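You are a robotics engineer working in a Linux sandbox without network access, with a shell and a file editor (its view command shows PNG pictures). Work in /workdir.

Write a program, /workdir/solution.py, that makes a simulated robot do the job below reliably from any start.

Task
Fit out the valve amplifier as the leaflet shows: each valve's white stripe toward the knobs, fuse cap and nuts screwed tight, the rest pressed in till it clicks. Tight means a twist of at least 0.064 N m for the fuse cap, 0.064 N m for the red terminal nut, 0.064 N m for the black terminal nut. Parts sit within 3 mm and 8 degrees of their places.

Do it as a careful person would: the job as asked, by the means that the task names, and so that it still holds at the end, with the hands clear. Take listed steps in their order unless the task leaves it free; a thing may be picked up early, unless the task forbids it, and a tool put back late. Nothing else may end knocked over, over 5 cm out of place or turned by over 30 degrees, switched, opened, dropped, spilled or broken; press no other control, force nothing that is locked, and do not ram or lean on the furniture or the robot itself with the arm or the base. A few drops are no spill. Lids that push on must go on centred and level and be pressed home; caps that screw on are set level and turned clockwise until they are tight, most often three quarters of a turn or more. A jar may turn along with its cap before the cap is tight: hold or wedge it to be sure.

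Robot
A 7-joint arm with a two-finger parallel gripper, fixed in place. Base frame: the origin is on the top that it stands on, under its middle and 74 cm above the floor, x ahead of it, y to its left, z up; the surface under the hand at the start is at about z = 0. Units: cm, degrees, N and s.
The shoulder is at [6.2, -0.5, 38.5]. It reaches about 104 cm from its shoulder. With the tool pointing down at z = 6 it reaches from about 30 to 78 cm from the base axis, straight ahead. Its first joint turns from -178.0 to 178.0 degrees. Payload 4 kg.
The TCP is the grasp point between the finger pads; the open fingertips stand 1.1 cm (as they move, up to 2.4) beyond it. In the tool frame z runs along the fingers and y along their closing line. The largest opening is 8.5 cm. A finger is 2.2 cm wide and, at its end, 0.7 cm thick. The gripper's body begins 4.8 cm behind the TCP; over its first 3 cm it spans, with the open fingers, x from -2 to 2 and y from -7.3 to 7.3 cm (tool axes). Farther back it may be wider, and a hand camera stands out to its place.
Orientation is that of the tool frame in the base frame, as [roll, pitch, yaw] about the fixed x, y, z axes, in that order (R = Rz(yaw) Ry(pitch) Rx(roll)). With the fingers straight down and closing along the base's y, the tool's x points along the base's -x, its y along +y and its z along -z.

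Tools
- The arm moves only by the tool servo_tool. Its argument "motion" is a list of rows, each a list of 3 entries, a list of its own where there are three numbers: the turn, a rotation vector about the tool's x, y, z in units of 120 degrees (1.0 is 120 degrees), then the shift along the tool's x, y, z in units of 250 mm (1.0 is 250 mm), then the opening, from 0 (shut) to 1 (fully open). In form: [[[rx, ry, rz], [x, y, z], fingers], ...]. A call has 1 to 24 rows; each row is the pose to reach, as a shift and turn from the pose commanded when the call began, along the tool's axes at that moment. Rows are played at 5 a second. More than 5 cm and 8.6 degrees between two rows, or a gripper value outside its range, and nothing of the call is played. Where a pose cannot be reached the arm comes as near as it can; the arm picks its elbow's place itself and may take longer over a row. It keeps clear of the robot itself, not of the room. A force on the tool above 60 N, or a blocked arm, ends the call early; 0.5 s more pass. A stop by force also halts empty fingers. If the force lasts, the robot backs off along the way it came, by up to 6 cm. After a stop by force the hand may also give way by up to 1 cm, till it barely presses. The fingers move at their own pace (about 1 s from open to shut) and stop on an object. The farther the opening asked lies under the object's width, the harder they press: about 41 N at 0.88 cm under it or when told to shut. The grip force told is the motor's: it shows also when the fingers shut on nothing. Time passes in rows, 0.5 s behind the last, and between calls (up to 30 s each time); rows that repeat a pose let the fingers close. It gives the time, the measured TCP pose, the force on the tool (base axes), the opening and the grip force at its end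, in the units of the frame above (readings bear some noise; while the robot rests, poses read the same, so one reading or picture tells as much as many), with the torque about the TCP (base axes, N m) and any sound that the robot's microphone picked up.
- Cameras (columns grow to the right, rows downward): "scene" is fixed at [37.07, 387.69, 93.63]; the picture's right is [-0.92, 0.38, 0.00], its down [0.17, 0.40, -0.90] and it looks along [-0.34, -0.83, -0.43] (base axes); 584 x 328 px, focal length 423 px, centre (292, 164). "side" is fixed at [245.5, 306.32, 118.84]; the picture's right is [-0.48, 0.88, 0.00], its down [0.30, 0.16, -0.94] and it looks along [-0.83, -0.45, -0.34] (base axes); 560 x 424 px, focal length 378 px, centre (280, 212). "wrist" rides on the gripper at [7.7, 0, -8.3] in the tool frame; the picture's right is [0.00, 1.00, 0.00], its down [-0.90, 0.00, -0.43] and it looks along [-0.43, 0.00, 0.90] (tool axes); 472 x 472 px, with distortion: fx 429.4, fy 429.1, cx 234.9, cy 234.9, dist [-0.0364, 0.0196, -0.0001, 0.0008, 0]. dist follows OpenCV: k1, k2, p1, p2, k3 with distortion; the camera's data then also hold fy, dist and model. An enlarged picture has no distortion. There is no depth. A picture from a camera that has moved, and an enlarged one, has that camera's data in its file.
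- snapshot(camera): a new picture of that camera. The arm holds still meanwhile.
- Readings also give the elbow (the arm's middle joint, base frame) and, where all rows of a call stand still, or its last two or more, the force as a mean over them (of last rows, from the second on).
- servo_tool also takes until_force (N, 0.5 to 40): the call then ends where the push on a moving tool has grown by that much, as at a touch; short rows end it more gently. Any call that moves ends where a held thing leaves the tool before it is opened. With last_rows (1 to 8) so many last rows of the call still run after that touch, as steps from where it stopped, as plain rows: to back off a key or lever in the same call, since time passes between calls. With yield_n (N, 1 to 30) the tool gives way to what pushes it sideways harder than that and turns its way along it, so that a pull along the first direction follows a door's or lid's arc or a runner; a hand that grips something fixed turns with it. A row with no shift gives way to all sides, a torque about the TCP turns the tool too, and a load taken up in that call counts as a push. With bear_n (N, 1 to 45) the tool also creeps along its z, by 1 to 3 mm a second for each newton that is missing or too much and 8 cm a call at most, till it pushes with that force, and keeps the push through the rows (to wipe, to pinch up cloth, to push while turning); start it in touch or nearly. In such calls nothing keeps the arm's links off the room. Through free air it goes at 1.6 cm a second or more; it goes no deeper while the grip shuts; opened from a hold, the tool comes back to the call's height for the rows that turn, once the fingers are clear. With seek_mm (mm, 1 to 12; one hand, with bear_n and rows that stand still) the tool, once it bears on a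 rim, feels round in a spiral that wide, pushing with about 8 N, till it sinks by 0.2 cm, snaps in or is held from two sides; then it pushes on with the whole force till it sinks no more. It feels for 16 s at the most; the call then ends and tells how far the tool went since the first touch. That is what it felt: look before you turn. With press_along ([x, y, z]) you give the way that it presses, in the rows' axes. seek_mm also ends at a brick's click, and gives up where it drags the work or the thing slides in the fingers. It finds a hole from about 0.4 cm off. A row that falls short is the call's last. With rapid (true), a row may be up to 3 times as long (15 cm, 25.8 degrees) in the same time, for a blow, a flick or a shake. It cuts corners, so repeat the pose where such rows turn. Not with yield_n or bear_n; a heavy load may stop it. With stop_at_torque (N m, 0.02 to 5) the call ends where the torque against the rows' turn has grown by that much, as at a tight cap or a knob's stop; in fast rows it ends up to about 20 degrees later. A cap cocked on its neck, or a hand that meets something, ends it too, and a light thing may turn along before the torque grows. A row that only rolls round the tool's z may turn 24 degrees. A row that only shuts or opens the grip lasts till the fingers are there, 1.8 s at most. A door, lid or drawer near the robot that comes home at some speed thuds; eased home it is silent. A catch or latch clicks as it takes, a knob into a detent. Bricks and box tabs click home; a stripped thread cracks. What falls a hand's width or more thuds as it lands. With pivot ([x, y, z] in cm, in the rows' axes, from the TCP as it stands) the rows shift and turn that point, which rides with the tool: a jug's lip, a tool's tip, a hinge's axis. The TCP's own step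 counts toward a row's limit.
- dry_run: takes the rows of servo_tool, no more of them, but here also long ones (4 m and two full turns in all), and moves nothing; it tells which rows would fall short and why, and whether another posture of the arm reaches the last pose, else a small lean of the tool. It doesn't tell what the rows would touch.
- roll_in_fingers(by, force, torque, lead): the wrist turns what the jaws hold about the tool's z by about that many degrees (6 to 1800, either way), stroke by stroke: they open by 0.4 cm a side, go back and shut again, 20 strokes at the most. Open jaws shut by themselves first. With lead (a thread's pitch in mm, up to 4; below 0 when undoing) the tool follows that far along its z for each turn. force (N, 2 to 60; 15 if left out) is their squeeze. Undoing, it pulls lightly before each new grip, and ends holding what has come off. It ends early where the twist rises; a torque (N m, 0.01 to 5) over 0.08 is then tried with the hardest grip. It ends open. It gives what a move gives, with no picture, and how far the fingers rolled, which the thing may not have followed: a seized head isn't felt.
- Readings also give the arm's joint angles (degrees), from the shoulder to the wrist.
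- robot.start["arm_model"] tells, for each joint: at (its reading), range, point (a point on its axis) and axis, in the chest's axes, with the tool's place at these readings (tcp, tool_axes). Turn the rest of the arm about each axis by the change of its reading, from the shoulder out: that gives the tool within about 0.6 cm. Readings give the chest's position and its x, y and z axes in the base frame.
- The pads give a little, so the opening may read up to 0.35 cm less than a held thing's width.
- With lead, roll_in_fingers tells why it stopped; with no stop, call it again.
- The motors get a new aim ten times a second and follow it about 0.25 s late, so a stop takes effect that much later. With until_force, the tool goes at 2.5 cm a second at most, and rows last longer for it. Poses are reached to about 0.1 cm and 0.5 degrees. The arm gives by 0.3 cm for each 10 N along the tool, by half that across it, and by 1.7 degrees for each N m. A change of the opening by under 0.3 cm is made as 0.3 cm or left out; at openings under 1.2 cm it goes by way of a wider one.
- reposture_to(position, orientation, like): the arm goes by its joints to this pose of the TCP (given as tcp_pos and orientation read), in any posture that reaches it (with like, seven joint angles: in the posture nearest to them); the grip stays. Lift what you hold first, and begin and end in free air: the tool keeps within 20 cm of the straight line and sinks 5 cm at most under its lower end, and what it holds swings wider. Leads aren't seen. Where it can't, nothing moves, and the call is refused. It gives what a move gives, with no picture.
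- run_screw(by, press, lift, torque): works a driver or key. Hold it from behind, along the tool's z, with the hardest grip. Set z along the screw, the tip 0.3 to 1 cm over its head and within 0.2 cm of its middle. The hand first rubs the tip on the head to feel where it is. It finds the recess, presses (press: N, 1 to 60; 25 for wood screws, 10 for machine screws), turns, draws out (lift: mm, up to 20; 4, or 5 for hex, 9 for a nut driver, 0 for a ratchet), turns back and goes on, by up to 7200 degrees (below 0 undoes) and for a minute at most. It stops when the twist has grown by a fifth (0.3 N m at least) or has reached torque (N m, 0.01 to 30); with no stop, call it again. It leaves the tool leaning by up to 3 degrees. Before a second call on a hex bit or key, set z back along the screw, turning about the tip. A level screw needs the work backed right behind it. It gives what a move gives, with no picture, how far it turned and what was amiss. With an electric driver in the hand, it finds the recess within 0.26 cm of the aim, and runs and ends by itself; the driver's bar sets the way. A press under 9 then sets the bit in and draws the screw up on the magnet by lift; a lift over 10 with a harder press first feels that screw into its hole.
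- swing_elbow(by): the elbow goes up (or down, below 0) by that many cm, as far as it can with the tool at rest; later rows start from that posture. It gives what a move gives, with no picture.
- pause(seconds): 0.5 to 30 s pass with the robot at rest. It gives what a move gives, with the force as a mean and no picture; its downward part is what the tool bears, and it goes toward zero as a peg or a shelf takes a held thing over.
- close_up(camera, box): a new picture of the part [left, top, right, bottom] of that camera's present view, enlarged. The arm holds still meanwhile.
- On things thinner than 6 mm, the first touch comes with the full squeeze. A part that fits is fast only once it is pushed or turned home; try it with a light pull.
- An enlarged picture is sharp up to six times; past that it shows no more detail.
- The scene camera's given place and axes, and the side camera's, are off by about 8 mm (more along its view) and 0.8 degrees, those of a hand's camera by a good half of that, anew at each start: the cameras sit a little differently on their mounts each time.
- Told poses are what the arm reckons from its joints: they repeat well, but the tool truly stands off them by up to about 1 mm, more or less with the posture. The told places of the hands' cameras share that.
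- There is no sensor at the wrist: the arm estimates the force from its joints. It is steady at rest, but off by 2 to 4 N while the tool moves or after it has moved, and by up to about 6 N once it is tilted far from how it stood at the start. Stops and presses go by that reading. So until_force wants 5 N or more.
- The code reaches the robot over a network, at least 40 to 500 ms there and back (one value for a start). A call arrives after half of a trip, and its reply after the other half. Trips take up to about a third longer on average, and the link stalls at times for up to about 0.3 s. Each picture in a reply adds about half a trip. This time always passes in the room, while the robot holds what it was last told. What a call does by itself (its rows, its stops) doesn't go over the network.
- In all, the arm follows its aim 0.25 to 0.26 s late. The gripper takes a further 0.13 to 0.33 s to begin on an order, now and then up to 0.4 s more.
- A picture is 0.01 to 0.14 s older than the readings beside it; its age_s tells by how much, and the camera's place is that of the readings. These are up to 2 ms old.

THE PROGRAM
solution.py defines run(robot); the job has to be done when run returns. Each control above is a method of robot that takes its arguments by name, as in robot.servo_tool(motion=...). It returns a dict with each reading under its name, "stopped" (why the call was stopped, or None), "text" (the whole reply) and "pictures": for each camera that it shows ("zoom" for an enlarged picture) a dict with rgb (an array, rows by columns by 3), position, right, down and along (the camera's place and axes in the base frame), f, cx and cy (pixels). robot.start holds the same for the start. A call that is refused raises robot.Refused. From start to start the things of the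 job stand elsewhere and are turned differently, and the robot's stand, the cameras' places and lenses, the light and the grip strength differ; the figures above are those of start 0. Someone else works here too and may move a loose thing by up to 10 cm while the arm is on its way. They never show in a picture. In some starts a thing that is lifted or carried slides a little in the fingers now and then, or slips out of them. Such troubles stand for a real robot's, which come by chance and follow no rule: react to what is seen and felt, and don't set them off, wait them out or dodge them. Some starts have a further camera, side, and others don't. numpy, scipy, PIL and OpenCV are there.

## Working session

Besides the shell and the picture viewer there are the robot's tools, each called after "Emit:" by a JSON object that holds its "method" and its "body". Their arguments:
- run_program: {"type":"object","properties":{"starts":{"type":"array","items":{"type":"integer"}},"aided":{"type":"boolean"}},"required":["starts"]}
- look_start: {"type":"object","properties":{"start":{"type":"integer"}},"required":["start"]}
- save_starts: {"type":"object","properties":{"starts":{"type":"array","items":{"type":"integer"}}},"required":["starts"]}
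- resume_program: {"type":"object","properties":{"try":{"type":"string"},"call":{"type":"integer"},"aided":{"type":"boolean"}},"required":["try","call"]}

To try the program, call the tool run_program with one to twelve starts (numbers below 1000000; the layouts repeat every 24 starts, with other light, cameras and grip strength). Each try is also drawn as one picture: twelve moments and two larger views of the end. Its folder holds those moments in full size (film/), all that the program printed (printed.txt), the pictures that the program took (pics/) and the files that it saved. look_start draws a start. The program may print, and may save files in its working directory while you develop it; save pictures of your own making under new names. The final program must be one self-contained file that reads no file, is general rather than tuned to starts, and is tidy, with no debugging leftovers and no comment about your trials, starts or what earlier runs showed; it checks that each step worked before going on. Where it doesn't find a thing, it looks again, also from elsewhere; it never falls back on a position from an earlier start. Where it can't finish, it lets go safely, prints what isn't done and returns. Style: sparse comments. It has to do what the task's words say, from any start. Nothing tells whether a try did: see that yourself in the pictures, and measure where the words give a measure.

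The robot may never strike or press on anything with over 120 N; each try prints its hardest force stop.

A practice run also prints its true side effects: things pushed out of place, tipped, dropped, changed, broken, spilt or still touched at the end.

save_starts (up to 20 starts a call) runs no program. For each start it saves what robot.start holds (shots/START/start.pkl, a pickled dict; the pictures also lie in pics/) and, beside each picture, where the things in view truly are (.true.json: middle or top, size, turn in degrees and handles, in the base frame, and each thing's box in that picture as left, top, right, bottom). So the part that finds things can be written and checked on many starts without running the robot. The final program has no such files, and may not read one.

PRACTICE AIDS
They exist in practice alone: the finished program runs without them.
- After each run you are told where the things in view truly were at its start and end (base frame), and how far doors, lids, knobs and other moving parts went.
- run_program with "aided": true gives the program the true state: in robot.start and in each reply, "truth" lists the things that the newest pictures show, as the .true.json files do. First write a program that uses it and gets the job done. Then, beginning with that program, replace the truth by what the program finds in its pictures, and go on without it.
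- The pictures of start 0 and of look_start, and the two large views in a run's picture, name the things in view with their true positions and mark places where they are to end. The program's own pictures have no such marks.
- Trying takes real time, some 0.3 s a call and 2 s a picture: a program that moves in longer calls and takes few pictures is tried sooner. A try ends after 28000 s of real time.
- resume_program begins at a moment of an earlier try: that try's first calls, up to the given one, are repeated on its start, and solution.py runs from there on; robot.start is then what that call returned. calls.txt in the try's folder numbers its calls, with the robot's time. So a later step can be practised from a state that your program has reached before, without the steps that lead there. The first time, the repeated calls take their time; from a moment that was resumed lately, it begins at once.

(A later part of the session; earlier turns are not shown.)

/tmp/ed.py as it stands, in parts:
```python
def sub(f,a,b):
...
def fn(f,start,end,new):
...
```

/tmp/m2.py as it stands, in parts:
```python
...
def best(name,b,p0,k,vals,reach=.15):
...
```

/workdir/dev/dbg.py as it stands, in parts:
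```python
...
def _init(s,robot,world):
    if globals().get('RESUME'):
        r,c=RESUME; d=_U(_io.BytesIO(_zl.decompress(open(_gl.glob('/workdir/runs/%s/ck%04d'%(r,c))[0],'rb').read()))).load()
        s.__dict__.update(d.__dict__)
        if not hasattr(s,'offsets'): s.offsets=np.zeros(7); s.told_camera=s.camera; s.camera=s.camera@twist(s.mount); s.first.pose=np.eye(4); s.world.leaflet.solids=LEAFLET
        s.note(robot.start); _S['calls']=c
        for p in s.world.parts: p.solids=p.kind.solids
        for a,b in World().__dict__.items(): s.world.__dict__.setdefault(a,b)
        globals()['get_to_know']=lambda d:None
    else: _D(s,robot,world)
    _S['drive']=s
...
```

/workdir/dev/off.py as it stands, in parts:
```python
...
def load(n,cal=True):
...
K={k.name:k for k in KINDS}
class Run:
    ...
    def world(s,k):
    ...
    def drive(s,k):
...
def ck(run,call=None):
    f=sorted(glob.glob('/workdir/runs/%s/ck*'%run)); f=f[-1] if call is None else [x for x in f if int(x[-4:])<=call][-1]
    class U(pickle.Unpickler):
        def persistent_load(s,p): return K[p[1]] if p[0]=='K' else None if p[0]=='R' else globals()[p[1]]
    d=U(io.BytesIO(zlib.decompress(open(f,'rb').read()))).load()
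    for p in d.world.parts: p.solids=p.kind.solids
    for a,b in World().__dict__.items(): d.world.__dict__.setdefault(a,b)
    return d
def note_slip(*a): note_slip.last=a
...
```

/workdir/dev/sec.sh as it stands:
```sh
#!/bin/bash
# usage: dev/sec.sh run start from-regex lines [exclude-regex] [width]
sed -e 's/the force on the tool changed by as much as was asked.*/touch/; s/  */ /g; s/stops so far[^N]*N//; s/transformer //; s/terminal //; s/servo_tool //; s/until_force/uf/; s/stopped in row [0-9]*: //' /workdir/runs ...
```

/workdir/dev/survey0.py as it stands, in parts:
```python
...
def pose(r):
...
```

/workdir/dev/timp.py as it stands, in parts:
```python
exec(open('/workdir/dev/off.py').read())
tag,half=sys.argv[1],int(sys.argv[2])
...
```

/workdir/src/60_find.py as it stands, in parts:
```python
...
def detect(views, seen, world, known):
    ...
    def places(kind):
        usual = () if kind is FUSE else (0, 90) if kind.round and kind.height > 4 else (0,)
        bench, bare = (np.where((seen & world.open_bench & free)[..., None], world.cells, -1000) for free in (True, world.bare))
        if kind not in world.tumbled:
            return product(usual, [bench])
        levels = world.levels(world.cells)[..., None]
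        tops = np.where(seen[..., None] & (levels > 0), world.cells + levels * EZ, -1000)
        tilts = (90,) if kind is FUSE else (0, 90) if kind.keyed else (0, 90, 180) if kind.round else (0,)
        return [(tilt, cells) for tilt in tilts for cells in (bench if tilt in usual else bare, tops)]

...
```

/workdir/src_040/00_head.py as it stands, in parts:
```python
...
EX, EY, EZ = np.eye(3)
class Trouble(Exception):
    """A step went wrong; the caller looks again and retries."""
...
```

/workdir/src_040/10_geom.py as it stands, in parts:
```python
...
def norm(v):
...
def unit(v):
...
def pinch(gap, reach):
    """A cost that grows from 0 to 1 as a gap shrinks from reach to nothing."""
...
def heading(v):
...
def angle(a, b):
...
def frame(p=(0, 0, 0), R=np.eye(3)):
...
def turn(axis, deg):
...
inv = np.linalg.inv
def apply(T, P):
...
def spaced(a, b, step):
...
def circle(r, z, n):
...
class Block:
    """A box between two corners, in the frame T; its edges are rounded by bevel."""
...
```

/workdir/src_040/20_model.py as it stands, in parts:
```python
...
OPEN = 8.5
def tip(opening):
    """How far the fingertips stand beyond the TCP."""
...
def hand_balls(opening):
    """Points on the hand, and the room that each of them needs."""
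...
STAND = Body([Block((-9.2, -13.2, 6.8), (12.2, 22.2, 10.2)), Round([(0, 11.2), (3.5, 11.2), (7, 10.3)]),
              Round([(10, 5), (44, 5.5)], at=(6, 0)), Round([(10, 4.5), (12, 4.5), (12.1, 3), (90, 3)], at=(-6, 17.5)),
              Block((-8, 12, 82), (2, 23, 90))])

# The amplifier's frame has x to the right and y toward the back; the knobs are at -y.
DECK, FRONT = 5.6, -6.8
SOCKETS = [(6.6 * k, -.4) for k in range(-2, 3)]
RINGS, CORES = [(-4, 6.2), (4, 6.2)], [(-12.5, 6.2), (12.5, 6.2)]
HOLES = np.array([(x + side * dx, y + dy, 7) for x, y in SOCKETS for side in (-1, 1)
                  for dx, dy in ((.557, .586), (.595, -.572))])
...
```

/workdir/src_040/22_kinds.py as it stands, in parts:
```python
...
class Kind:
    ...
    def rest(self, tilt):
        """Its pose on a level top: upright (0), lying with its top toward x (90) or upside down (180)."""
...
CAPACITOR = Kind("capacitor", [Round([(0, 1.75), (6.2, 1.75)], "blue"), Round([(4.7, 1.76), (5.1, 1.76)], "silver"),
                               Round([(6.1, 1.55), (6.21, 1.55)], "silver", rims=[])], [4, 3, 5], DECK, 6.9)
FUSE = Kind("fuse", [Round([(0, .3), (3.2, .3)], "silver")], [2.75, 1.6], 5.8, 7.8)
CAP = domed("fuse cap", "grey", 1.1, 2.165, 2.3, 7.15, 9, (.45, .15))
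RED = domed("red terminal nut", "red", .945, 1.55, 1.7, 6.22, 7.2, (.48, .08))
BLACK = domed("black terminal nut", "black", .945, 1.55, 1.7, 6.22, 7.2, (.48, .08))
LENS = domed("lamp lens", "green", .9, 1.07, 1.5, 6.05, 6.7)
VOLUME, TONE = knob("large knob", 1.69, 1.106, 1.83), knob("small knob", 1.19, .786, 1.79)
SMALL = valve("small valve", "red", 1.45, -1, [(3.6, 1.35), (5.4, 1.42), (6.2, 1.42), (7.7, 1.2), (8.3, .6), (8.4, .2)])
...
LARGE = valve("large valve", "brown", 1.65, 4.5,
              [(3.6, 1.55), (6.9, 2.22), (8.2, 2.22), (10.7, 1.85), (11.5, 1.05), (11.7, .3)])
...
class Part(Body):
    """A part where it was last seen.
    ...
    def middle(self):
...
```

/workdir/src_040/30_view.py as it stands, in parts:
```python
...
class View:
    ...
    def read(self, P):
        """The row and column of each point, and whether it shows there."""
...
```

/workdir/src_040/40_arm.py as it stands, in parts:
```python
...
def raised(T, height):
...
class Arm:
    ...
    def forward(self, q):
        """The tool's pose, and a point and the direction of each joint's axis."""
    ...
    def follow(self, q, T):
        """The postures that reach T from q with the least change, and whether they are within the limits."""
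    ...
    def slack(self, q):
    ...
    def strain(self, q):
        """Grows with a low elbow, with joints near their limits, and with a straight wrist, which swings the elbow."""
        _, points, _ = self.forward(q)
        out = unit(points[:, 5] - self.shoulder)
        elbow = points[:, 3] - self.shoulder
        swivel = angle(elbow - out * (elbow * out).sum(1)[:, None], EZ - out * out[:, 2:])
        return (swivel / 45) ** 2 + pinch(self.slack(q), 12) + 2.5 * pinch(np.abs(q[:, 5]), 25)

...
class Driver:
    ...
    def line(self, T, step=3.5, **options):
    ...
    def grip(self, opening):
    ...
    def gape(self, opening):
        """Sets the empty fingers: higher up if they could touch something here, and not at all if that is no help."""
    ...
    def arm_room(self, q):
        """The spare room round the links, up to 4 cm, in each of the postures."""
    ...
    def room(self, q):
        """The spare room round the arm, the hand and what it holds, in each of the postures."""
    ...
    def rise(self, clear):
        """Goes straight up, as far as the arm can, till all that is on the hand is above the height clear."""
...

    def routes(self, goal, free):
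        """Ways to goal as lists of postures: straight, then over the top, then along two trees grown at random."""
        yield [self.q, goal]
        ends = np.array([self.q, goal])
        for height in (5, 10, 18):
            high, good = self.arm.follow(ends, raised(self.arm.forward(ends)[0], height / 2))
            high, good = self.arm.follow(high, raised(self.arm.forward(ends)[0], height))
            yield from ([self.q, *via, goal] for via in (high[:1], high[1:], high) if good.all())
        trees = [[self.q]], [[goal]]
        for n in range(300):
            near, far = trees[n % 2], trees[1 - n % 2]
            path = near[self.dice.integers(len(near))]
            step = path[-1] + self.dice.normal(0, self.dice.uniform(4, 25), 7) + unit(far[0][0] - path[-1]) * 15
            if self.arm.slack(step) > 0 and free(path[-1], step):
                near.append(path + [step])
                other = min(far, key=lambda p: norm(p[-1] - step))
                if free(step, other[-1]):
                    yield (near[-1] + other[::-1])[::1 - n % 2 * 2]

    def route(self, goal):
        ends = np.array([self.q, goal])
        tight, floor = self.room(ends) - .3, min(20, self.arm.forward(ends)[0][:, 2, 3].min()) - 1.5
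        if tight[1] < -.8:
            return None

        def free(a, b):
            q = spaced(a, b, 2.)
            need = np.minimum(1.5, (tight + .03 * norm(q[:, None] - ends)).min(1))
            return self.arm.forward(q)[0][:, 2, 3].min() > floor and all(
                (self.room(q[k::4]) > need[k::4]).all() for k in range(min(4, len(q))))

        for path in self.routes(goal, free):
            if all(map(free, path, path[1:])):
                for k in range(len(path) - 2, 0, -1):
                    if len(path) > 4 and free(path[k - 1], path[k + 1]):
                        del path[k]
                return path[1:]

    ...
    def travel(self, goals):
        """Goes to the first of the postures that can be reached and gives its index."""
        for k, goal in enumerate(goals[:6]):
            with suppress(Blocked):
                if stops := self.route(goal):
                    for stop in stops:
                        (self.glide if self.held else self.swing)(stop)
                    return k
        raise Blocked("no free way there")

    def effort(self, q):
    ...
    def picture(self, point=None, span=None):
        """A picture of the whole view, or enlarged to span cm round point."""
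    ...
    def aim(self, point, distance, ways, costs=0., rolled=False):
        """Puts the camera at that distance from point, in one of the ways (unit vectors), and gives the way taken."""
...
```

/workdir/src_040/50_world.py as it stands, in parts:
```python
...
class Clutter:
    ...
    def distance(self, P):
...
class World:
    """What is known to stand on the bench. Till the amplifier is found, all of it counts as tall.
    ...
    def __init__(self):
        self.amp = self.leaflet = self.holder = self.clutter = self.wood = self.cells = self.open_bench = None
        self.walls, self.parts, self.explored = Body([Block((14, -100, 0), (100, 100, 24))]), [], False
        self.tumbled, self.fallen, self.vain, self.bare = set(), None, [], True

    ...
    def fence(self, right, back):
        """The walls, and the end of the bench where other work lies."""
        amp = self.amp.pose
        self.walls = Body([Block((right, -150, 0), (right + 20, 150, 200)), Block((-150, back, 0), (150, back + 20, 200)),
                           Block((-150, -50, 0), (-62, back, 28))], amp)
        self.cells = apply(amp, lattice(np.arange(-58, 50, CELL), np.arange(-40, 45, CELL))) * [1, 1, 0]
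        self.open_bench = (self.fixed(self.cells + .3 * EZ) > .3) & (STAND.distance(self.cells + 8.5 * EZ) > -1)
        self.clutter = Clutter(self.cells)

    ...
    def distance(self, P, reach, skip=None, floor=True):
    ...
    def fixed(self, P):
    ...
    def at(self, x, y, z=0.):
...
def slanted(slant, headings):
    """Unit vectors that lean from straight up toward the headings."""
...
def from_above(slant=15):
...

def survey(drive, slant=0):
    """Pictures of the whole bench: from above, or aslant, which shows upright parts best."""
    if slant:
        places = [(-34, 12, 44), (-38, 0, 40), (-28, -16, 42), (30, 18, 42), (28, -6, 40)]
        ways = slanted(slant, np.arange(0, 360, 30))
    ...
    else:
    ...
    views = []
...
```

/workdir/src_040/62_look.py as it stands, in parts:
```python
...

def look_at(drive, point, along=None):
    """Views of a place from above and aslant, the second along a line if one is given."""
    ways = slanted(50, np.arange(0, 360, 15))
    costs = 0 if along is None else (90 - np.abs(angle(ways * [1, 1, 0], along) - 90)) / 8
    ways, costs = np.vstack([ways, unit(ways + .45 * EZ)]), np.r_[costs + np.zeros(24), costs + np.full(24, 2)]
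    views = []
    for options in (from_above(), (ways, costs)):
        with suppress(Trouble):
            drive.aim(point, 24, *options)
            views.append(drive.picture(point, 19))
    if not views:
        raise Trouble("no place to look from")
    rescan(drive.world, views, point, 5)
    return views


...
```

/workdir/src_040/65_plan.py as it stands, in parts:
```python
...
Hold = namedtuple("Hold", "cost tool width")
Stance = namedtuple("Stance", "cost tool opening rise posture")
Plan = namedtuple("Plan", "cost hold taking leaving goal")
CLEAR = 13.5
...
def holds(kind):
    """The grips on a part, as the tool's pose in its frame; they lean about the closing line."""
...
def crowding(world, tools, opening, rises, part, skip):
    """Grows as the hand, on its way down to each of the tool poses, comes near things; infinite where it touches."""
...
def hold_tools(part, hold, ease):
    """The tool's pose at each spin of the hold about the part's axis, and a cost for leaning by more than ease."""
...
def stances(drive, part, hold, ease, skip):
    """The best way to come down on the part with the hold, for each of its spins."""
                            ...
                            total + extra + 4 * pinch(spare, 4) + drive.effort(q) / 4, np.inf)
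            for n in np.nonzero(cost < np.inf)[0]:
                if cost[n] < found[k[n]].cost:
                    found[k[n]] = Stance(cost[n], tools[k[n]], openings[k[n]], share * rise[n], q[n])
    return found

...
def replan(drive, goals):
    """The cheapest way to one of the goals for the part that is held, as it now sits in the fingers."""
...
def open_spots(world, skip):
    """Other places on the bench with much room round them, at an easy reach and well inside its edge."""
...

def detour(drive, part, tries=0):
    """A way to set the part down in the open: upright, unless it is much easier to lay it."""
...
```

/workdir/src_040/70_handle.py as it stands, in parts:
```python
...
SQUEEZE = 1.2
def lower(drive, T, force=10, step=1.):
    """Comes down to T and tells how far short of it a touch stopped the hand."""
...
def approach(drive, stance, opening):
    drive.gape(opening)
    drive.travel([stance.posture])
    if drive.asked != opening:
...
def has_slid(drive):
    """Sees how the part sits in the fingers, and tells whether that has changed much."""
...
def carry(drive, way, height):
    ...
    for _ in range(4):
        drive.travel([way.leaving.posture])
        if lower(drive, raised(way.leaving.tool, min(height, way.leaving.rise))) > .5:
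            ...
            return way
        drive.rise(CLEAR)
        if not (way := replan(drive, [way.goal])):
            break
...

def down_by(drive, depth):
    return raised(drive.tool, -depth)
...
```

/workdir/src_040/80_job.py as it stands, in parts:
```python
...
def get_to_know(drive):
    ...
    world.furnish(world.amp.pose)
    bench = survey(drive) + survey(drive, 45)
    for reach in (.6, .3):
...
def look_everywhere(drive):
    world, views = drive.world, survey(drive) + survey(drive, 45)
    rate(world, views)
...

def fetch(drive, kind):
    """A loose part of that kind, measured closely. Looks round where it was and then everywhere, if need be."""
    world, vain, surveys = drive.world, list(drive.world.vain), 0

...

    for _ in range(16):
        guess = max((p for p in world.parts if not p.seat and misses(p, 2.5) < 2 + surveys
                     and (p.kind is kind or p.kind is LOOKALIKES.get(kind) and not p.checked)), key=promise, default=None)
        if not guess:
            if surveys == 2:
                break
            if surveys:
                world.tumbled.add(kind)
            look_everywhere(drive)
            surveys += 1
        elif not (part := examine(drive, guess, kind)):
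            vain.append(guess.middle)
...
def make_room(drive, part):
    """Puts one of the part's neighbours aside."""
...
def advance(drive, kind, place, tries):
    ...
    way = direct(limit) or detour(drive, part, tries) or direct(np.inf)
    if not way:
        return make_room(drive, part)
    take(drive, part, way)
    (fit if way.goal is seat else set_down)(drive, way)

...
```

```bash
cd /workdir; export OMP_NUM_THREADS=1 OPENBLAS_NUM_THREADS=1; python3 dev/tdet.py 039_start{97,98,99,100,101,102,103,106,109,111} 032_start{32,34,36,40,41,42,43,72,75} > /tmp/a.txt 2>&1 &
dev/sec.sh 040 131 'c301 ' 30; grep -c . runs/040_start131/log.txt; grep -h "no free way\|own way\|no place" runs/039_*/log.txt runs/040_*/log.txt | wc -l; grep -l "no free way\|own way\|no place" runs/039_*/log.txt runs/040_*/log.txt; ls runs/040_start131/ck* | tr '\n' ' ' | sed 's/runs.040_start131.//g'
```

```text
[c301 p60] STEP capacitor (4, 6.2)
[c306 p62] refit capacitor 0.5 share 0.03 err [ 5.45 5.65 -0.17] tilt 90.2 90 yaw -103.9 166.0
[c306 p62] refit capacitor 0.15 share 0.04 err [ 5.53 5.74 -0.04] tilt 90.0 90 yaw -178.5 166.0
[c306 p62] EXAMINE capacitor [ 17.6 -11.52 1.75] NONE
[c315 p65] refit capacitor 0.5 share 0.66 err [-0.01 -0.02 -0.13] tilt 88.7 90 yaw 80.1 166.0
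[c315 p65] refit capacitor 0.15 share 0.7 err [ 0.02 -0.08 -0.07] tilt 90.0 90 yaw 166.1 166.0
[c315 p65] EXAMINE capacitor [ 12.57 -17.48 1.76] score 1.08 err [ 0.02 -0.08 -0.07] tilt 90.0 90 yaw 166.1 166.0 False
[c315 p65] plan 25.1 goal [ 6.94 33.04 0. ] 0 hold [2.46 0. 3.9 ] lean 35/70 open 2.2 2.2
[c319 p66] refit capacitor 0.2 share 0.88 err [ 0.05 -0.1 -0.07] tilt 90.0 90 yaw 165.7 166.0
[c328 p67] took w 3.39 3.5
[c329 p67] TROUBLE no free way there
[c330 p68] inhand [0. 0. 0.01] 0.48 0.46 815 err [ 0.11 -0.07 0. ] tilt 89.7 90 yaw 132.8 166.0
[c330 p68] replan 3.39
[c332 p68] {'uf': 6} [13.98, -17.31, 3.92] F [1.5, -0.3, 2.2] w 3.39 touch
[c334 p68] STEP capacitor (4, 6.2)
[c339 p70] refit capacitor 0.5 share 0.74 err [ 0.03 -0.01 -0.08] tilt 88.9 90 yaw 68.5 166.0
[c339 p70] refit capacitor 0.15 share 0.75 err [ 0.04 -0.04 -0.03] tilt 90.0 90 yaw -14.1 166.0
[c339 p70] EXAMINE capacitor [ 12.56 -17.75 1.74] score 0.71 err [ 0.04 -0.04 -0.03] tilt 90.0 90 yaw -14.1 166.0 False
[c339 p70] plan 26.9 goal [ 6.94 33.04 0. ] 0 hold [2.46 0. 3.9 ] lean 35/70 open 2.2 2.2
[c343 p71] refit capacitor 0.2 share 0.87 err [-0. -0. -0.03] tilt 90.0 90 yaw -14.0 166.0
[c352 p72] took w 3.44 3.5
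[c353 p72] TROUBLE no free way there
[c354 p73] inhand [0. 0. 0.01] 0.52 0.51 823 err [ 0.05 -0.06 -0.01] tilt 90.0 90 yaw -26.2 166.0
[c354 p73] replan 3.41
[c356 p73] {'uf': 6} [13.03, -17.08, 3.88] F [1.0, -0.7, 2.8] w 3.39 touch
[c358 p73] STEP capacitor (4, 6.2)
[c363 p75] refit capacitor 0.5 share 0.77 err [ 0.02 -0. -0.06] tilt 88.8 90 yaw 98.5 166.0
[c363 p75] refit capacitor 0.15 share 0.74 err [ 0.04 -0.03 -0.02] tilt 90.0 90 yaw 165.7 166.0
[c363 p75] EXAMINE capacitor [ 11.7 -17.47 1.75] score 0.97 err [ 0.04 -0.03 -0.02] tilt 90.0 90 yaw 165.7 166.0 False
[c363 p75] plan 28.3 goal [ 6.94 33.04 0. ] 0 hold [2.46 0. 3.9 ] lean 35/70 open 2.2 2.2
177
76
runs/039_start100/log.txt
runs/039_start101/log.txt
runs/039_start102/log.txt
runs/039_start103/log.txt
runs/039_start106/log.txt
runs/039_start109/log.txt
runs/039_start97/log.txt
runs/039_start98/log.txt
runs/039_start99/log.txt
runs/040_start131/log.txt
ck0057 ck0118 ck0162 ck0184 ck0245 ck0291 ck0301 ck0334 ck0358 ck0383 ck0406 ck0430 ck0435 ck0442 ck0449 ck0458 ck0465 
```

```bash
cd /workdir; export OMP_NUM_THREADS=1 OPENBLAS_NUM_THREADS=1; cat > dev/troute.py <<'E'
exec(open('/workdir/dev/off.py').read())
R=Run('040_start131'); d=R.drive(67); c=ck('040_start131',301); w=d.world
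w.clutter,w.bare,w.walls=c.world.clutter,c.world.bare,c.world.walls
a,g=R.shots[67]['held']; d.held=Part(K[a],d.tool@g); d.held.grasp=g; d.held.width=3.5; d.asked=2.3
print('q',d.q.round(),d.tool[:3,3],'lims',d.arm.low,d.arm.high,d.arm.lengths,'amp',w.amp.pose[:3,3],heading(w.amp.pose[:3,0]))
spots=open_spots(w,None)
for s in spots:
    way=replan(d,[Part(CAPACITOR,frame(s))])
    if way:
        t=time.time(); r=d.route(way.leaving.posture); print(s,round(way.cost,1),way.leaving.posture.round(),r and len(r),round(time.time()-t,1))
E
python3 dev/troute.py
```

```text
q [-24.  33.  -1. 139.  39.  42.  68.] [ 14.04 -17.18  17.47] lims [-175. -126. -175.    2. -175. -117. -175.] [175. 126. 175. 145. 175. 117. 175.] [42.08 31.44 30.95] amp [30.96 19.09  0.05] -89.89276145480328
[ 4.89 57.04  0.  ] 5.4 [ -23.  -78. -123.  108. -117.  -16.   25.] None 3.1
[ 6.94 33.04  0.  ] 3.4 [ -21.  -65. -148.  115. -144.  -52.   27.] None 3.9
```

```bash
cd /workdir; export OMP_NUM_THREADS=1 OPENBLAS_NUM_THREADS=1; python3 - <<'E'
exec(open('/workdir/dev/ed.py').read())
sub('65_plan.py','"cost tool opening rise posture")','"cost tool opening rise postures")')
sub('65_plan.py','''            for n in np.nonzero(cost < np.inf)[0]:
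                if cost[n] < found[k[n]].cost:
                    found[k[n]] = Stance(cost[n], tools[k[n]], openings[k[n]], share * rise[n], q[n])
''','''            order = np.argsort(cost)
            for n in order:
                if cost[n] < found[k[n]].cost:
                    postures = q[order[(k[order] == k[n]) & (cost[order] < cost[n] + 4)]]
                    found[k[n]] = Stance(cost[n], tools[k[n]], openings[k[n]], share * rise[n], postures)
''')
sub('70_handle.py','drive.travel([stance.posture])','drive.travel(stance.postures)')
sub('70_handle.py','drive.travel([way.leaving.posture])','drive.travel(way.leaving.postures)')
sub('dev/drop.py','way.leaving.posture)','way.leaving.postures[0])')
sub('40_arm.py','''            high, good = self.arm.follow(high, raised(self.arm.forward(ends)[0], height))
            yield from ([self.q, *via, goal] for via in (high[:1], high[1:], high) if good.all())
        trees = [[self.q]], [[goal]]
        for n in range(300):
            near, far = trees[n % 2], trees[1 - n % 2]
            path = near[self.dice.integers(len(near))]
            step = path[-1] + self.dice.normal(0, self.dice.uniform(4, 25), 7) + unit(far[0][0] - path[-1]) * 15
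''','''            high, good = self.arm.follow(high, raised(self.arm.forward(ends)[0], height))
            yield from ([self.q, *high[k], goal] for k in ([0], [1], [0, 1]) if good[k].all())
        trees = [[self.q]], [[goal]]
        for n in range(rounds):
            near, far = trees[n % 2], trees[1 - n % 2]
            if n < 300 or n % 4 < 2:
                path = near[self.dice.integers(len(near))]
                step = path[-1] + self.dice.normal(0, self.dice.uniform(4, 25), 7) + unit(far[0][0] - path[-1]) * 15
            else:
                lure = self.dice.uniform(self.arm.low, self.arm.high)
                path = min(near, key=lambda p: norm(p[-1] - lure))
                step = path[-1] + unit(lure - path[-1]) * 40
''')
sub('40_arm.py','def routes(self, goal, free):','def routes(self, goal, free, rounds):')
sub('40_arm.py','def route(self, goal):','def route(self, goal, rounds=300):')
sub('40_arm.py','self.routes(goal, free):','self.routes(goal, free, rounds):')
sub('40_arm.py','''        for k, goal in enumerate(goals[:6]):
            with suppress(Blocked):
                if stops := self.route(goal):
''','''        for rounds, (k, goal) in [*product([300], enumerate(goals[:6])), *product([1500], enumerate(goals[:2]))]:
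            with suppress(Blocked):
                if stops := self.route(goal, rounds):
''')
sub('dev/troute.py',"        t=time.time(); r=d.route(way.leaving.posture); print(s,round(way.cost,1),way.leaving.posture.round(),r and len(r),round(time.time()-t,1))","""      for q in way.leaving.postures[:5]:
        t=time.time(); r=d.route(q); r2=r or d.route(q,1500); print(s,round(way.cost,1),q.round(),r and len(r),r2 and len(r2),round(time.time()-t,1))""")
E
python3 dev/troute.py; cat /tmp/a.txt
```

```text
q [-24.  33.  -1. 139.  39.  42.  68.] [ 14.04 -17.18  17.47] lims [-175. -126. -175.    2. -175. -117. -175.] [175. 126. 175. 145. 175. 117. 175.] [42.08 31.44 30.95] amp [30.96 19.09  0.05] -89.89276145480328
[ 4.89 57.04  0.  ] 5.4 [ -23.  -78. -123.  108. -117.  -16.   25.] None 4 6.2
[ 4.89 57.04  0.  ] 5.4 [ 160.   78.   56.  111. -117.  -17.   24.] None None 11.2
[ 4.89 57.04  0.  ] 5.4 [ -23.  -78. -123.  108.   63.   17. -155.] None 4 7.7
[ 4.89 57.04  0.  ] 5.4 [ 160.   78.   56.  111.   63.   17. -156.] None None 8.6
[ 4.89 57.04  0.  ] 5.4 [  94.   74.  -45.  109.  -64. -108.   21.] 3 3 0.6
[ 6.94 33.04  0.  ] 3.4 [ -21.  -65. -148.  115. -144.  -52.   27.] None 4 5.2
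[ 6.94 33.04  0.  ] 3.4 [ -21.  -65. -148.  115.   36.   52. -153.] None 3 4.7
[ 6.94 33.04  0.  ] 3.4 [ 162.   65.   30.  117. -145.  -53.   25.] None None 7.7
[ 6.94 33.04  0.  ] 3.4 [ 162.   65.   31.  117.   35.   53. -155.] None None 7.6
[ 6.94 33.04  0.  ] 3.4 [ -11.  -72. -133.  115.   19.   46. -136.] None 5 6.2
start97 [(0.72, 'black ter')] [] []
start98 [(0.5, 'large val')] [] []
start99 [(0.6, 'red termi')] [] []
start100 [(0.71, 'black ter')] [] []
start101 [(0.43, 'large val')] [] []
start102 [(0.67, 'fuse cap')] [] []
```

```bash
cd /workdir; export OMP_NUM_THREADS=1 OPENBLAS_NUM_THREADS=1; python3 - <<'E'
exec(open('/workdir/dev/off.py').read())
for r in sorted(glob.glob('runs/040_*')+glob.glob('runs/039_*')):
    d=pickle.load(open(r+'/data.pkl','rb')); q=np.array([s['q'] for s in d['shots']]); a=d['amp']
    print(r[-8:],(q[:,1]<0).sum(),len(q),'q1',q[:,0].min().round(),q[:,0].max().round(),'amp',a[:2,3].round(),round(heading(a[:3,0])),'base in amp',apply(inv(a),np.zeros(3))[:2].round(),'minq2',q[:,1].min())
E
cat /tmp/a.txt | tail -n +7
```

```text
start100 1 186 q1 -38.0 95.0 amp [31. 14.] -90 base in amp [ 14. -31.] minq2 -1.5
start101 1 297 q1 -52.0 97.0 amp [31. 14.] -90 base in amp [ 14. -31.] minq2 -0.9
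start102 1 268 q1 -87.0 90.0 amp [ 32. -12.] -135 base in amp [ 14. -31.] minq2 -0.7
start103 1 259 q1 -92.0 90.0 amp [ 32. -12.] -135 base in amp [ 14. -31.] minq2 -1.4
start106 1 337 q1 -30.0 99.0 amp [26. 19.] -90 base in amp [ 19. -26.] minq2 -1.6
start109 0 348 q1 -30.0 99.0 amp [31. 19.] -90 base in amp [ 19. -31.] minq2 2.8
start111 0 227 q1 -101.0 90.0 amp [ 32. -12.] -135 base in amp [ 14. -31.] minq2 6.3
_start97 1 293 q1 -25.0 97.0 amp [31. 19.] -90 base in amp [ 19. -31.] minq2 -1.5
_start98 1 230 q1 -93.0 91.0 amp [ 32. -12.] -135 base in amp [ 14. -31.] minq2 -2.8
_start99 0 270 q1 -90.0 78.0 amp [28. -8.] -135 base in amp [ 14. -26.] minq2 2.5
start120 1 219 q1 -136.0 76.0 amp [28. -8.] -135 base in amp [ 14. -26.] minq2 -22.6
start128 1 241 q1 -46.0 98.0 amp [31. 14.] -90 base in amp [ 14. -31.] minq2 -1.7
start129 1 237 q1 -100.0 90.0 amp [ 32. -12.] -135 base in amp [ 14. -31.] minq2 -0.9
start131 1 100 q1 -27.0 96.0 amp [31. 19.] -90 base in amp [ 19. -31.] minq2 -1.3
start132 0 139 q1 -80.0 90.0 amp [ 32. -12.] -135 base in amp [ 14. -31.] minq2 11.4
start134 12 204 q1 -150.0 82.0 amp [28. -8.] -135 base in amp [ 14. -26.] minq2 -56.2
start136 2 238 q1 -122.0 80.0 amp [ 25. -12.] -135 base in amp [  9. -26.] minq2 -2.9
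start137 1 202 q1 -106.0 90.0 amp [ 32. -12.] -135 base in amp [ 14. -31.] minq2 -2.1
start138 0 235 q1 -38.0 97.0 amp [31. 14.] -90 base in amp [ 14. -31.] minq2 2.5
start139 0 234 q1 -79.0 74.0 amp [35. -8.] -135 base in amp [ 19. -31.] minq2 6.0
```

```bash
cd /workdir; export OMP_NUM_THREADS=1 OPENBLAS_NUM_THREADS=1; cat /tmp/a.txt | tail -n +7; python3 - <<'E'
exec(open('/workdir/dev/ed.py').read())
sub('40_arm.py','''        """Grows with a low elbow, with joints near their limits, and with a straight wrist, which swings the elbow."""''',
'''        """Grows with an elbow that is low or behind the mast, with joints near their limits, and with a straight wrist."""''')
sub('40_arm.py','''        return (swivel / 45) ** 2 + pinch(self.slack(q), 12) + 2.5 * pinch(np.abs(q[:, 5]), 25)''',
'''        behind = (q[:, 0] > 105) | (q[:, 1] < -10)
        return (swivel / 45) ** 2 + 3 * behind + pinch(self.slack(q), 12) + 2.5 * pinch(np.abs(q[:, 5]), 25)''')
sub('20_model.py','''              Block((-8, 12, 82), (2, 23, 90))])
''','''              Block((-8, 12, 82), (2, 23, 90))])


def under_plate(P, depth=0.):
    return STAND.solids[0].distance(P * [1, 1, 0] + 8.5 * EZ) < -depth

''')
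sub('50_world.py','''        self.open_bench = (self.fixed(self.cells + .3 * EZ) > .3) & (STAND.distance(self.cells + 8.5 * EZ) > -1)
''','''        self.bench = self.fixed(self.cells + .3 * EZ) > .3
        self.open_bench = self.bench & ~under_plate(self.cells, 1)
''')
sub('50_world.py','self.cells = self.open_bench = None','self.cells = self.bench = self.open_bench = None')
sub('60_find.py','''        bench, bare = (np.where((seen & world.open_bench & free)[..., None], world.cells, -1000) for free in (True, world.bare))
        if kind not in world.tumbled:
''','''        where = seen & (world.bench if kind in world.tumbled else world.open_bench)
        bench, bare = (np.where((where & free)[..., None], world.cells, -1000) for free in (True, world.bare))
        if kind not in world.tumbled:
''')
fn('50_world.py','def survey(drive, slant=0):',None,'''def pictures_of(drive, places, ways, costs):
    """Pictures of places, each given by its x and y in the amplifier's frame and the distance to look from."""
    views = []
    for *place, distance in places:
        with suppress(Trouble):
            drive.aim(drive.world.at(*place + drive.dice.uniform(-4, 4, 2) * drive.world.explored, 2), distance, ways, costs)
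            views.append(drive.picture())
    return views


def survey(drive):
    """Pictures of the whole bench: from above, and aslant, which shows upright parts best. No two rounds are alike."""
    views = pictures_of(drive, [(4, 12, 40), (28, 22, 38), (32, 4, 34), (31, -17, 34), (12, -9, 34), (-8, -18, 36), (-27, -23, 38),
                                (-46, -16, 38), (-27, -2, 36), (-49, 4, 36), (-45, 23, 38), (-26, 23, 38), (-12, 13, 30)], *from_above())
    ways = slanted(45, np.arange(0, 360, 30))
    costs = angle(ways, -drive.world.amp.pose[:3, 1]) / 60
    return views + pictures_of(drive, [(-34, 12, 42), (-38, 0, 38), (-28, -16, 40), (30, 18, 40), (28, -6, 38)], ways, costs)


def peek(drive, point, way, distance=26):
    """Puts the camera low, to look under the robot's plate from about that heading."""
    turns = np.arange(-60, 61, 15)
    ways = np.vstack([slanted(slant, way + turns) for slant in (66, 58, 50)])
    drive.aim(point, distance, ways, np.add.outer([0, 1, 3], np.abs(turns) / 10).ravel())


def foot_views(drive):
    views = []
    for x, y, way in ((2, -12, -90), (9, -9, -40), (10, 11, 20), (7, 17, 45), (0, 18, 90)):
        with suppress(Trouble):
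            peek(drive, np.array([x, y, 1.]), way)
            views.append(drive.picture())
    return views
''')
sub('80_job.py','bench = survey(drive) + survey(drive, 45)','bench = survey(drive)')
sub('80_job.py','world, views = drive.world, survey(drive) + survey(drive, 45)','world, views = drive.world, survey(drive)')
fn('62_look.py','def look_at(drive, point, along=None):','    if not views:','''def look_at(drive, point, along=None):
    """Views of a place from above and aslant, the second along a line if one is given."""
    ways = slanted(50, np.arange(0, 360, 15))
    costs = 0 if along is None else (90 - np.abs(angle(ways * [1, 1, 0], along) - 90)) / 8
    ways, costs = np.vstack([ways, unit(ways + .45 * EZ)]), np.r_[costs + np.zeros(24), costs + np.full(24, 2)]
    views = []
    for options, side in ((from_above(), -30), ((ways, costs), 30)):
        with suppress(Trouble):
            if under_plate(point, .5):
                peek(drive, point, heading(point) + side, 24)
            else:
                drive.aim(point, 24, *options)
            views.append(drive.picture(point, 19))
''')
E
grep -n "def aim" -A22 src/40_arm.py | grep -n "blind"
```

```text
start103 [(0.78, 'black ter')] [('MISS', 'fuse cap', [29.0, -51.0, 1.0])] [('black terminal nut', [30.0, 26.0, 1.0], 0, 0.81)]
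start106 [(0.65, 'large val')] [] [('transformer cover', [32.0, -46.0, 3.0], 0, 0.44), ('small valve', [-12.0, -40.0, 4.0], 0, 0.32)]
start109 [(0.66, 'large val')] [] []
16:339-        blind = np.array([hidden(patch, point + distance * w, self.world.bodies(loose=False)) @ [20, 4, 4, 4, 4] for w in ways])
17:340-        order = np.argsort(cost + (costs + blind)[k])
```

```bash
cd /workdir; export OMP_NUM_THREADS=1 OPENBLAS_NUM_THREADS=1; python3 - <<'E'
exec(open('/workdir/dev/ed.py').read())
fn('50_world.py','def peek(drive, point',None,'')
s=open('src/50_world.py').read().rstrip()+'\n'; open('src/50_world.py','w').write(s)
fn('62_look.py','def look_at(drive, point, along=None):','    if not views:','''def look_at(drive, point, along=None):
    """Views of a place from above and aslant, the second along a line if one is given. Under the plate both are low."""
    ways = slanted(50, np.arange(0, 360, 15))
    costs = 0 if along is None else (90 - np.abs(angle(ways * [1, 1, 0], along) - 90)) / 8
    options = [from_above(), (np.vstack([ways, unit(ways + .45 * EZ)]), np.r_[costs + np.zeros(24), costs + np.full(24, 2)])]
    if under_plate(point, .5):
        turns = np.arange(-60, 61, 15)
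        options = [(np.vstack([slanted(slant, heading(point) + side + turns) for slant in (64, 56, 48)]),
                    np.add.outer([0, .5, 2], np.abs(turns) / 10).ravel()) for side in (-30, 30)]
    views = []
    for ways, costs in options:
        with suppress(Trouble):
            drive.aim(point, 24, ways, costs)
            views.append(drive.picture(point, 19))
''')
sub('80_job.py','''def fetch(drive, kind):''','''def search(drive, kind):
    """Looks all over the bench and under the robot's plate, twice. After each look it yields the round's number."""
    for rounds in (1, 2):
        look_everywhere(drive)
        yield rounds
        for nook in NOOKS if kind in drive.world.tumbled else ():
            with suppress(Trouble):
                look_at(drive, nook)
            yield rounds
        drive.world.tumbled.add(kind)


def fetch(drive, kind):''')
sub('80_job.py','world, vain, surveys = drive.world, list(drive.world.vain), 0','world, vain, looks, surveys = drive.world, list(drive.world.vain), search(drive, kind), 0')
sub('80_job.py','''    for _ in range(16):
''','''    for _ in range(28):
''')
sub('80_job.py','''            if surveys == 2:
                break
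            if surveys:
                world.tumbled.add(kind)
            look_everywhere(drive)
            surveys += 1
''','''            if not (surveys := next(looks, 0)):
                break
''')
sub('20_model.py','''              Block((-8, 12, 82), (2, 23, 90))])
''','''              Block((-8, 12, 82), (2, 23, 90))])
NOOKS = np.array([(9, -9, 1), (9, 11, 1), (6, 18, 1), (-6, -11, 1), (-3, 17, 1)], float)
''')
sub('65_plan.py','''def detour(drive, part, tries=0):''','''def way_out(drive, part):
    """A way to draw a part from under the robot's plate: a grip that leans far, and a place straight back from it."""
    options = []
    for hold in holds(part.kind):
        tools, costs = hold_tools(part, hold, 50)
        k = np.nonzero((costs < np.inf) & (angle(tools[:, :3, 2], -EZ) > 40) & (tools[:, :3, 2] @ part.middle < 0))[0]
        if len(k):
            costs = costs[k] + crowding(drive.world, tools[k], min(hold.width + 1.2, OPEN), [0, .3], part, part)
            options += [(hold.cost + cost + drive.whim * drive.dice.random(), hold, spin, tools[spin])
                        for cost, spin in zip(costs, k) if cost < np.inf]
    for (cost, hold, spin, tool), far in product(sorted(options, key=lambda option: option[0])[:40], (8, 6)):
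        back = -far * unit(tool[:3, 2] * [1, 1, 0])
        goal, opening = Part(part.kind, frame(back) @ part.pose), min(hold.width + 1.2, OPEN)
        if crowding(drive.world, frame(spaced(0 * back, back, 1)) @ tool, opening, [.3], None, part).max() < np.inf:
            stance = stances(drive, goal, hold, 50, part)[spin]
            if stance.cost < np.inf:
                return Plan(cost, hold, stance._replace(opening=opening), None, goal)


def detour(drive, part, tries=0):''')
sub('70_handle.py','''def down_by(drive, depth):''','''def draw_out(drive, part, way):
    """Reaches under the robot's plate and drags the part into the open."""
    stance = way.taking
    inside = part.pose @ inv(way.goal.pose) @ stance.tool
    approach(drive, stance, stance.opening)
    if lower(drive, raised(stance.tool, .3)) > .5:
        raise Trouble("something is in the way")
    try:
        drive.line(raised(inside, .3), 1, until_force=10)
        lower(drive, inside)
        drive.grip(max(way.hold.width - SQUEEZE, 0))
        drive.line(down_by(drive, -.3))
    finally:
        drive.line(raised(stance.tool, .3), 1)
    if drive.opening > drive.asked + .25:
        lower(drive, stance.tool)
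        part.pose = way.goal.pose
    drive.grip(stance.opening)
    drive.line(raised(drive.tool, stance.rise))


def down_by(drive, depth):''')
sub('80_job.py','''    if not way:
        return make_room(drive, part)
''','''    if not way:
        way = under_plate(part.middle, -3) and way_out(drive, part)
        return draw_out(drive, part, way) if way else make_room(drive, part)
''')
sub('80_job.py','''            drive.rise(CLEAR)
            has_slid(drive)''','''            drive.rise(CLEAR + 5)
            has_slid(drive)''')
sub('dev/off.py','''    for a,b in World().__dict__.items(): d.world.__dict__.setdefault(a,b)
''','''    d.world.__dict__.setdefault('bench',d.world.fixed(d.world.cells+.3*EZ)>.3)
    for a,b in World().__dict__.items(): d.world.__dict__.setdefault(a,b)
''')
sub('dev/dbg.py','''        for a,b in World().__dict__.items(): s.world''','''        s.world.__dict__.setdefault('bench',s.world.fixed(s.world.cells+.3*EZ)>.3)
        for a,b in World().__dict__.items(): s.world''')
E
cat > dev/tout.py <<'E'
exec(open('/workdir/dev/off.py').read())
for run,c,cases in (('040_start131',465,[(CAPACITOR,8,-11.9,90,a) for a in (0,45,90,135)]+[(RED,8.5,-9,0,0),(LENS,9,12,0,0),(FUSE,9,-10,90,40),(SMALL,10,-9.5,90,50)]),('040_start132',999,[(RED,8.6,-8.6,0,0),(RED,8.6,-8.6,90,45),(RED,8.6,-8.6,180,0),(CAP,9,9,0,0),(TONE,-6,-11,0,0),(BLACK,3,-12,0,0),(LARGE,10,-10,90,45)])):
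    d=ck(run,c); w=d.world; w.parts=[p for p in w.parts if not under_plate(p.middle,-2)]
    for kind,x,y,tilt,yaw in cases:
        p=Part(kind,frame((x,y,0))@turn(EZ,yaw)@kind.rest(tilt)); w.parts.append(p); t=time.time(); a=detour(d,p); t1=time.time(); way=way_out(d,p)
        print(kind.name,x,y,tilt,yaw,'gap %.1f'%STAND.distance(apply(p.pose,kind.hull)).min(),a and round(a.cost),'%.0fs'%(t1-t),way and (round(way.cost,1),round(angle(way.taking.tool[:3,2],-EZ)),way.goal.middle.round(),way.taking.postures[0].round()),'%.0fs'%(time.time()-t1),flush=True); w.parts.remove(p)
E
python3 dev/tout.py; cat /tmp/a.txt | tail -n +10
```

```text
capacitor 8 -11.9 90 0 gap 0.1 None 8s None 1s
capacitor 8 -11.9 90 45 gap 1.1 None 6s None 0s
capacitor 8 -11.9 90 90 gap -0.4 None 4s None 0s
capacitor 8 -11.9 90 135 gap -0.2 None 4s None 0s
red terminal nut 8.5 -9 0 0 gap 0.2 None 8s None 1s
lamp lens 9 12 0 0 gap 2.9 None 6s None 1s
fuse 9 -10 90 40 gap 2.0 None 2s None 0s
small valve 10 -9.5 90 50 gap 1.1 None 3s None 0s
red terminal nut 8.6 -8.6 0 0 gap 0.0 None 10s None 1s
red terminal nut 8.6 -8.6 90 45 gap 0.0 None 11s None 1s
red terminal nut 8.6 -8.6 180 0 gap 0.0 None 2s None 1s
fuse cap 9 9 0 0 gap 0.5 None 13s (np.float64(7.2), 60, array([17., 11.,  1.]), array([ 37.,  57.,  17., 109., 161., -78.,  11.])) 1s
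small knob -6 -11 0 0 gap 0.1 None 9s None 1s
black terminal nut 3 -12 0 0 gap 0.3 None 13s (np.float64(3.9), 45, array([  5., -20.,   1.]), array([ -43.,   69.,   68.,  112.,  -34.,   82., -121.])) 1s
large valve 10 -10 90 45 gap 1.3 None 5s (np.float64(7.4), 67, array([17., -1.,  2.]), array([ 24.,  61., -17., 115.,  24.,  76., 148.])) 0s
start111 [(0.59, 'small val')] [] [('small valve', [22.0, 33.0, 4.0], 0, 0.33)]
start32 [(0.69, 'small kno')] [] []
Traceback (most recent call last):
  File "/workdir/dev/tdet.py", line 7, in <module>
    N=next(i for i,s in enumerate(R.shots) if s['parts']); V=[R.view(k) for k in [0,1,2,*range(8,N)]]
StopIteration
```

```bash
cd /workdir; export OMP_NUM_THREADS=1 OPENBLAS_NUM_THREADS=1; cat > /tmp/t.py <<'E'
exec(open('/workdir/dev/off.py').read())
for run,c,cases in (('040_start131',465,[(CAPACITOR,8,-11.9,90,45),(RED,8.5,-9,0,0),(LENS,9,12,0,0)]),('040_start132',999,[(RED,8.6,-8.6,0,0)])):
    d=ck(run,c); w=d.world; print([(p.kind.name,p.middle.round()) for p in w.parts if norm(p.middle[:2])<35], apply(w.amp.pose,np.array([[-17,-10,0],[17,-10,0]])).round()); w.parts=[p for p in w.parts if not under_plate(p.middle,-2)]
    for kind,x,y,tilt,yaw in cases:
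        part=Part(kind,frame((x,y,0))@turn(EZ,yaw)@kind.rest(tilt)); n=[]
        for hold in holds(part.kind):
            tools, costs = hold_tools(part, hold, 50)
            for k in np.nonzero((costs < np.inf) & (angle(tools[:, :3, 2], -EZ) > 40) & (tools[:, :3, 2] @ part.middle < 0))[0]:
                P,m=hand_balls(round(hold.width+1.2,1)); W=apply(tools[k],P)
                sp=[(W[:,2]-m).min()]+[(b.distance(W)-m).min() for b in (STAND,w.amp,part)]+[w.room(W,m)]
                n.append((min(sp),angle(tools[k,:3,2],-EZ),heading(-tools[k,:3,2]),*sp,hold.cost,(W[(STAND.distance(W)-m).argmin()]-tools[k,:3,3])@tools[k,:3,:3]))
        n.sort(key=lambda x:-x[0]); print(kind.name,len(n))
        for x in n[:4]: print('  ',np.array(x[:-1]),x[-1])
E
python3 /tmp/t.py
```

```text
[('small valve', array([24., -5.,  4.])), ('medium valve', array([ -7., -15.,   5.])), ('capacitor', array([  8., -12.,   2.]))] [[21. 36.  0.]
 [21.  2.  0.]]
capacitor 252
   [-1.6  61.12 36.5  -0.21 -1.6   1.37  0.49 -1.6   5.3 ] [ 1.35  6.53 -6.87]
   [-1.67 61.12 36.5   0.16 -1.67  0.92  0.5  -1.67 17.3 ] [ 1.35  6.23 -5.77]
   [-1.68 64.34 28.9  -0.53 -1.68  0.34  0.5  -1.68 17.3 ] [ 1.35  5.64 -3.58]
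   [-1.68 64.34 28.9  -0.53 -1.68  0.8   0.49 -1.68 14.3 ] [ 1.35  5.64 -3.58]
red terminal nut 1632
   [ -0.38  60.   -15.     0.17  -0.38   2.5    0.51  -0.38   6.4 ] [1.1  2.33 2.36]
   [ -0.48  60.   -15.     0.34  -0.48   2.5    0.51  -0.48   6.8 ] [1.1  2.33 2.36]
   [ -0.49  45.   -15.     0.07  -0.49   2.5    0.51  -0.49   6.4 ] [ 1.95 -2.35 -5.04]
   [ -0.49  45.   -15.     0.07  -0.49   2.5    0.51  -0.49   6.7 ] [-1.95  2.35 -5.04]
lamp lens 912
   [-0.2  45.   -0.    0.06 -0.2  -0.19  0.5  -0.2   6.4 ] [ 1.95 -2.5  -3.97]
   [-0.24 45.   -0.    0.1  -0.24 -0.03  0.51 -0.24  4.8 ] [ 1.95 -2.5  -3.97]
   [-0.27 45.   -0.    0.14 -0.27  0.01  0.5  -0.27  2.4 ] [ 1.95 -2.5  -3.97]
   [-0.34 45.   -0.    0.21 -0.34 -0.05  0.52 -0.34  6.8 ] [ 1.95 -2.5  -3.97]
[('black terminal nut', array([16., -7.,  1.])), ('lamp lens', array([32., 10.,  1.]))] [[ 37.   7.  -0.]
 [ 13. -17.   0.]]
red terminal nut 1660
   [ -0.95  45.   -75.     0.07  -0.95  -0.18   0.51  -0.95   6.4 ] [ 2.   1.9 -6. ]
   [ -0.95  45.   -75.     0.07  -0.95  -0.18   0.51  -0.95   6.7 ] [-2.  -1.9 -6. ]
   [ -0.99  60.   -75.     0.86  -0.92  -0.99   0.51  -0.99  22.  ] [ 1.1  -2.33  2.36]
   [ -1.    45.   -15.     0.5   -0.96  -1.     0.51  -1.     6.8 ] [1.1  2.33 2.36]
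```

```bash
cd /workdir; export OMP_NUM_THREADS=1 OPENBLAS_NUM_THREADS=1; python3 - <<'E'
exec(open('/workdir/dev/ed.py').read())
fn('65_plan.py','def way_out(drive, part):','def detour(','''def way_out(drive, part):
    """A way to drag a part from under the robot's plate: where the shut fingertips bear on it, the pull, and a posture."""
    world, arm, hull = drive.world, drive.arm, apply(part.pose, part.kind.hull)
    P, margins = hand_balls(0)
    crest = hull[hull[:, 2] > hull[:, 2].max() - .15]
    spots = [crest.mean(0), (crest.mean(0) + 2 * crest[overhang(crest).argmin()]) / 3]
    touches = np.array([frame(spot) @ turn(EZ, way) @ turn(EY, 180 - lean) @ frame((-1.1, 0, -tip(0)))
                        for spot, way, lean in product(spots, range(0, 360, 10), range(20, 81, 6))])
    touches = touches[world.room(apply(touches, P), margins, part) > .1]
    touches = touches[world.room(apply(raised(touches, .4), P), margins, part) > .1]
    pulls = np.vstack([circle(far, 0, 16) for far in (2, 4, 7)])
    room = world.distance(hull + np.multiply.outer([0, .25, .5, .75, 1], pulls)[:, :, None], 1, part, floor=False).min(2)
    gains = overhang(part.middle) - np.maximum(overhang(part.middle + pulls), -6)
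    gains = gains * (room.min(0) > room[0] - .2) + drive.whim * drive.dice.random(len(pulls)) / 3
    for pull in pulls[np.argsort(-gains)[:(gains > .7).sum()]]:
        paths = np.stack([touches @ frame(-back * EZ) for back in (9, 6, 3)] + [frame(share * pull) @ touches for share in (0, .5, 1)]
                         + [frame(pull) @ touches @ frame(-back * EZ) for back in (3, 6, 9)], 1)
        for stop in (5, 4, 6, 7, 8, 2, 1, 0):
            paths = paths[world.room(apply(raised(paths[:, stop], .2), P), margins, part) > .3]
        if len(paths) and len((found := arm.postures(paths[:, 0]))[0]):
            k, first = found
            q, cost = first, drive.effort(first)
            for stop in range(9):
                q, good = arm.follow(q, paths[k, stop])
                cost = np.where(good & (drive.arm_room(q) > .5), cost, np.inf)
            if cost.min() < np.inf:
                return paths[k[cost.argmin()], 3], pull, first[cost.argmin()]


''')
fn('70_handle.py','def draw_out(drive, part, way):','def down_by(','''def draw_out(drive, part, touch, pull, posture):
    """Reaches under the robot's plate, bears lightly on the part and drags it toward the open."""
    drive.gape(0)
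    drive.travel([posture])
    drive.grip(0)
    try:
        drive.line(raised(touch, .4), 1, until_force=10)
        lower(drive, raised(touch, -.25), 6, .1)
        drive.line(frame(pull) @ raised(touch, -.2), .6)
        part.pose = frame(pull) @ part.pose
    finally:
        drive.line(raised(drive.tool, .4))
        drive.line(drive.tool @ frame(-9 * EZ))


''')
sub('20_model.py','''def under_plate(P, depth=0.):
    return STAND.solids[0].distance(P * [1, 1, 0] + 8.5 * EZ) < -depth
''','''def overhang(P):
    """How far the points are under the robot's plate."""
    plate = STAND.solids[0]
    return (plate.half - np.abs(P - plate.centre))[..., :2].min(-1)
''')
sub('50_world.py','self.bench & ~under_plate(self.cells, 1)','self.bench & (overhang(self.cells) < 1)')
sub('62_look.py','if under_plate(point, .5):','if overhang(point) > .5:')
sub('80_job.py','''        way = under_plate(part.middle, -3) and way_out(drive, part)
        return draw_out(drive, part, way) if way else make_room(drive, part)
''','''        way = overhang(part.middle) > -3 and way_out(drive, part)
        return draw_out(drive, part, *way) if way else make_room(drive, part)
''')
s=open('dev/tout.py').read()
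s=s.replace('not under_plate(p.middle,-2)','overhang(p.middle)<-2').replace('a=detour(d,p)','a=None').replace("(round(way.cost,1),round(angle(way.taking.tool[:3,2],-EZ)),way.goal.middle.round(),way.taking.postures[0].round())","(round(angle(way[0][:3,2],-EZ)),round(heading(-way[0][:3,2])),round(way[0][2,0],1),way[1].round(1),way[2].round())")
open('dev/tout.py','w').write(s)
E
python3 dev/tout.py
```

```text
capacitor 8 -11.9 90 0 gap 0.1 None 0s None 0s
capacitor 8 -11.9 90 45 gap 1.1 None 0s None 0s
capacitor 8 -11.9 90 90 gap -0.4 None 0s None 0s
capacitor 8 -11.9 90 135 gap -0.2 None 0s None 0s
red terminal nut 8.5 -9 0 0 gap 0.2 None 0s None 0s
lamp lens 9 12 0 0 gap 2.9 None 0s None 0s
fuse 9 -10 90 40 gap 2.0 None 0s None 0s
small valve 10 -9.5 90 50 gap 1.1 None 0s None 0s
red terminal nut 8.6 -8.6 0 0 gap 0.0 None 0s None 0s
red terminal nut 8.6 -8.6 90 45 gap 0.0 None 0s None 0s
red terminal nut 8.6 -8.6 180 0 gap 0.0 None 0s None 0s
fuse cap 9 9 0 0 gap 0.5 None 0s None 0s
small knob -6 -11 0 0 gap 0.1 None 0s None 0s
black terminal nut 3 -12 0 0 gap 0.3 None 0s None 0s
large valve 10 -10 90 45 gap 1.3 None 0s (62, 40, np.float64(-0.9), array([4.9, 4.9, 0. ]), array([ 26.,  64.,   0., 111.,  13.,  67.,   1.])) 1s
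```

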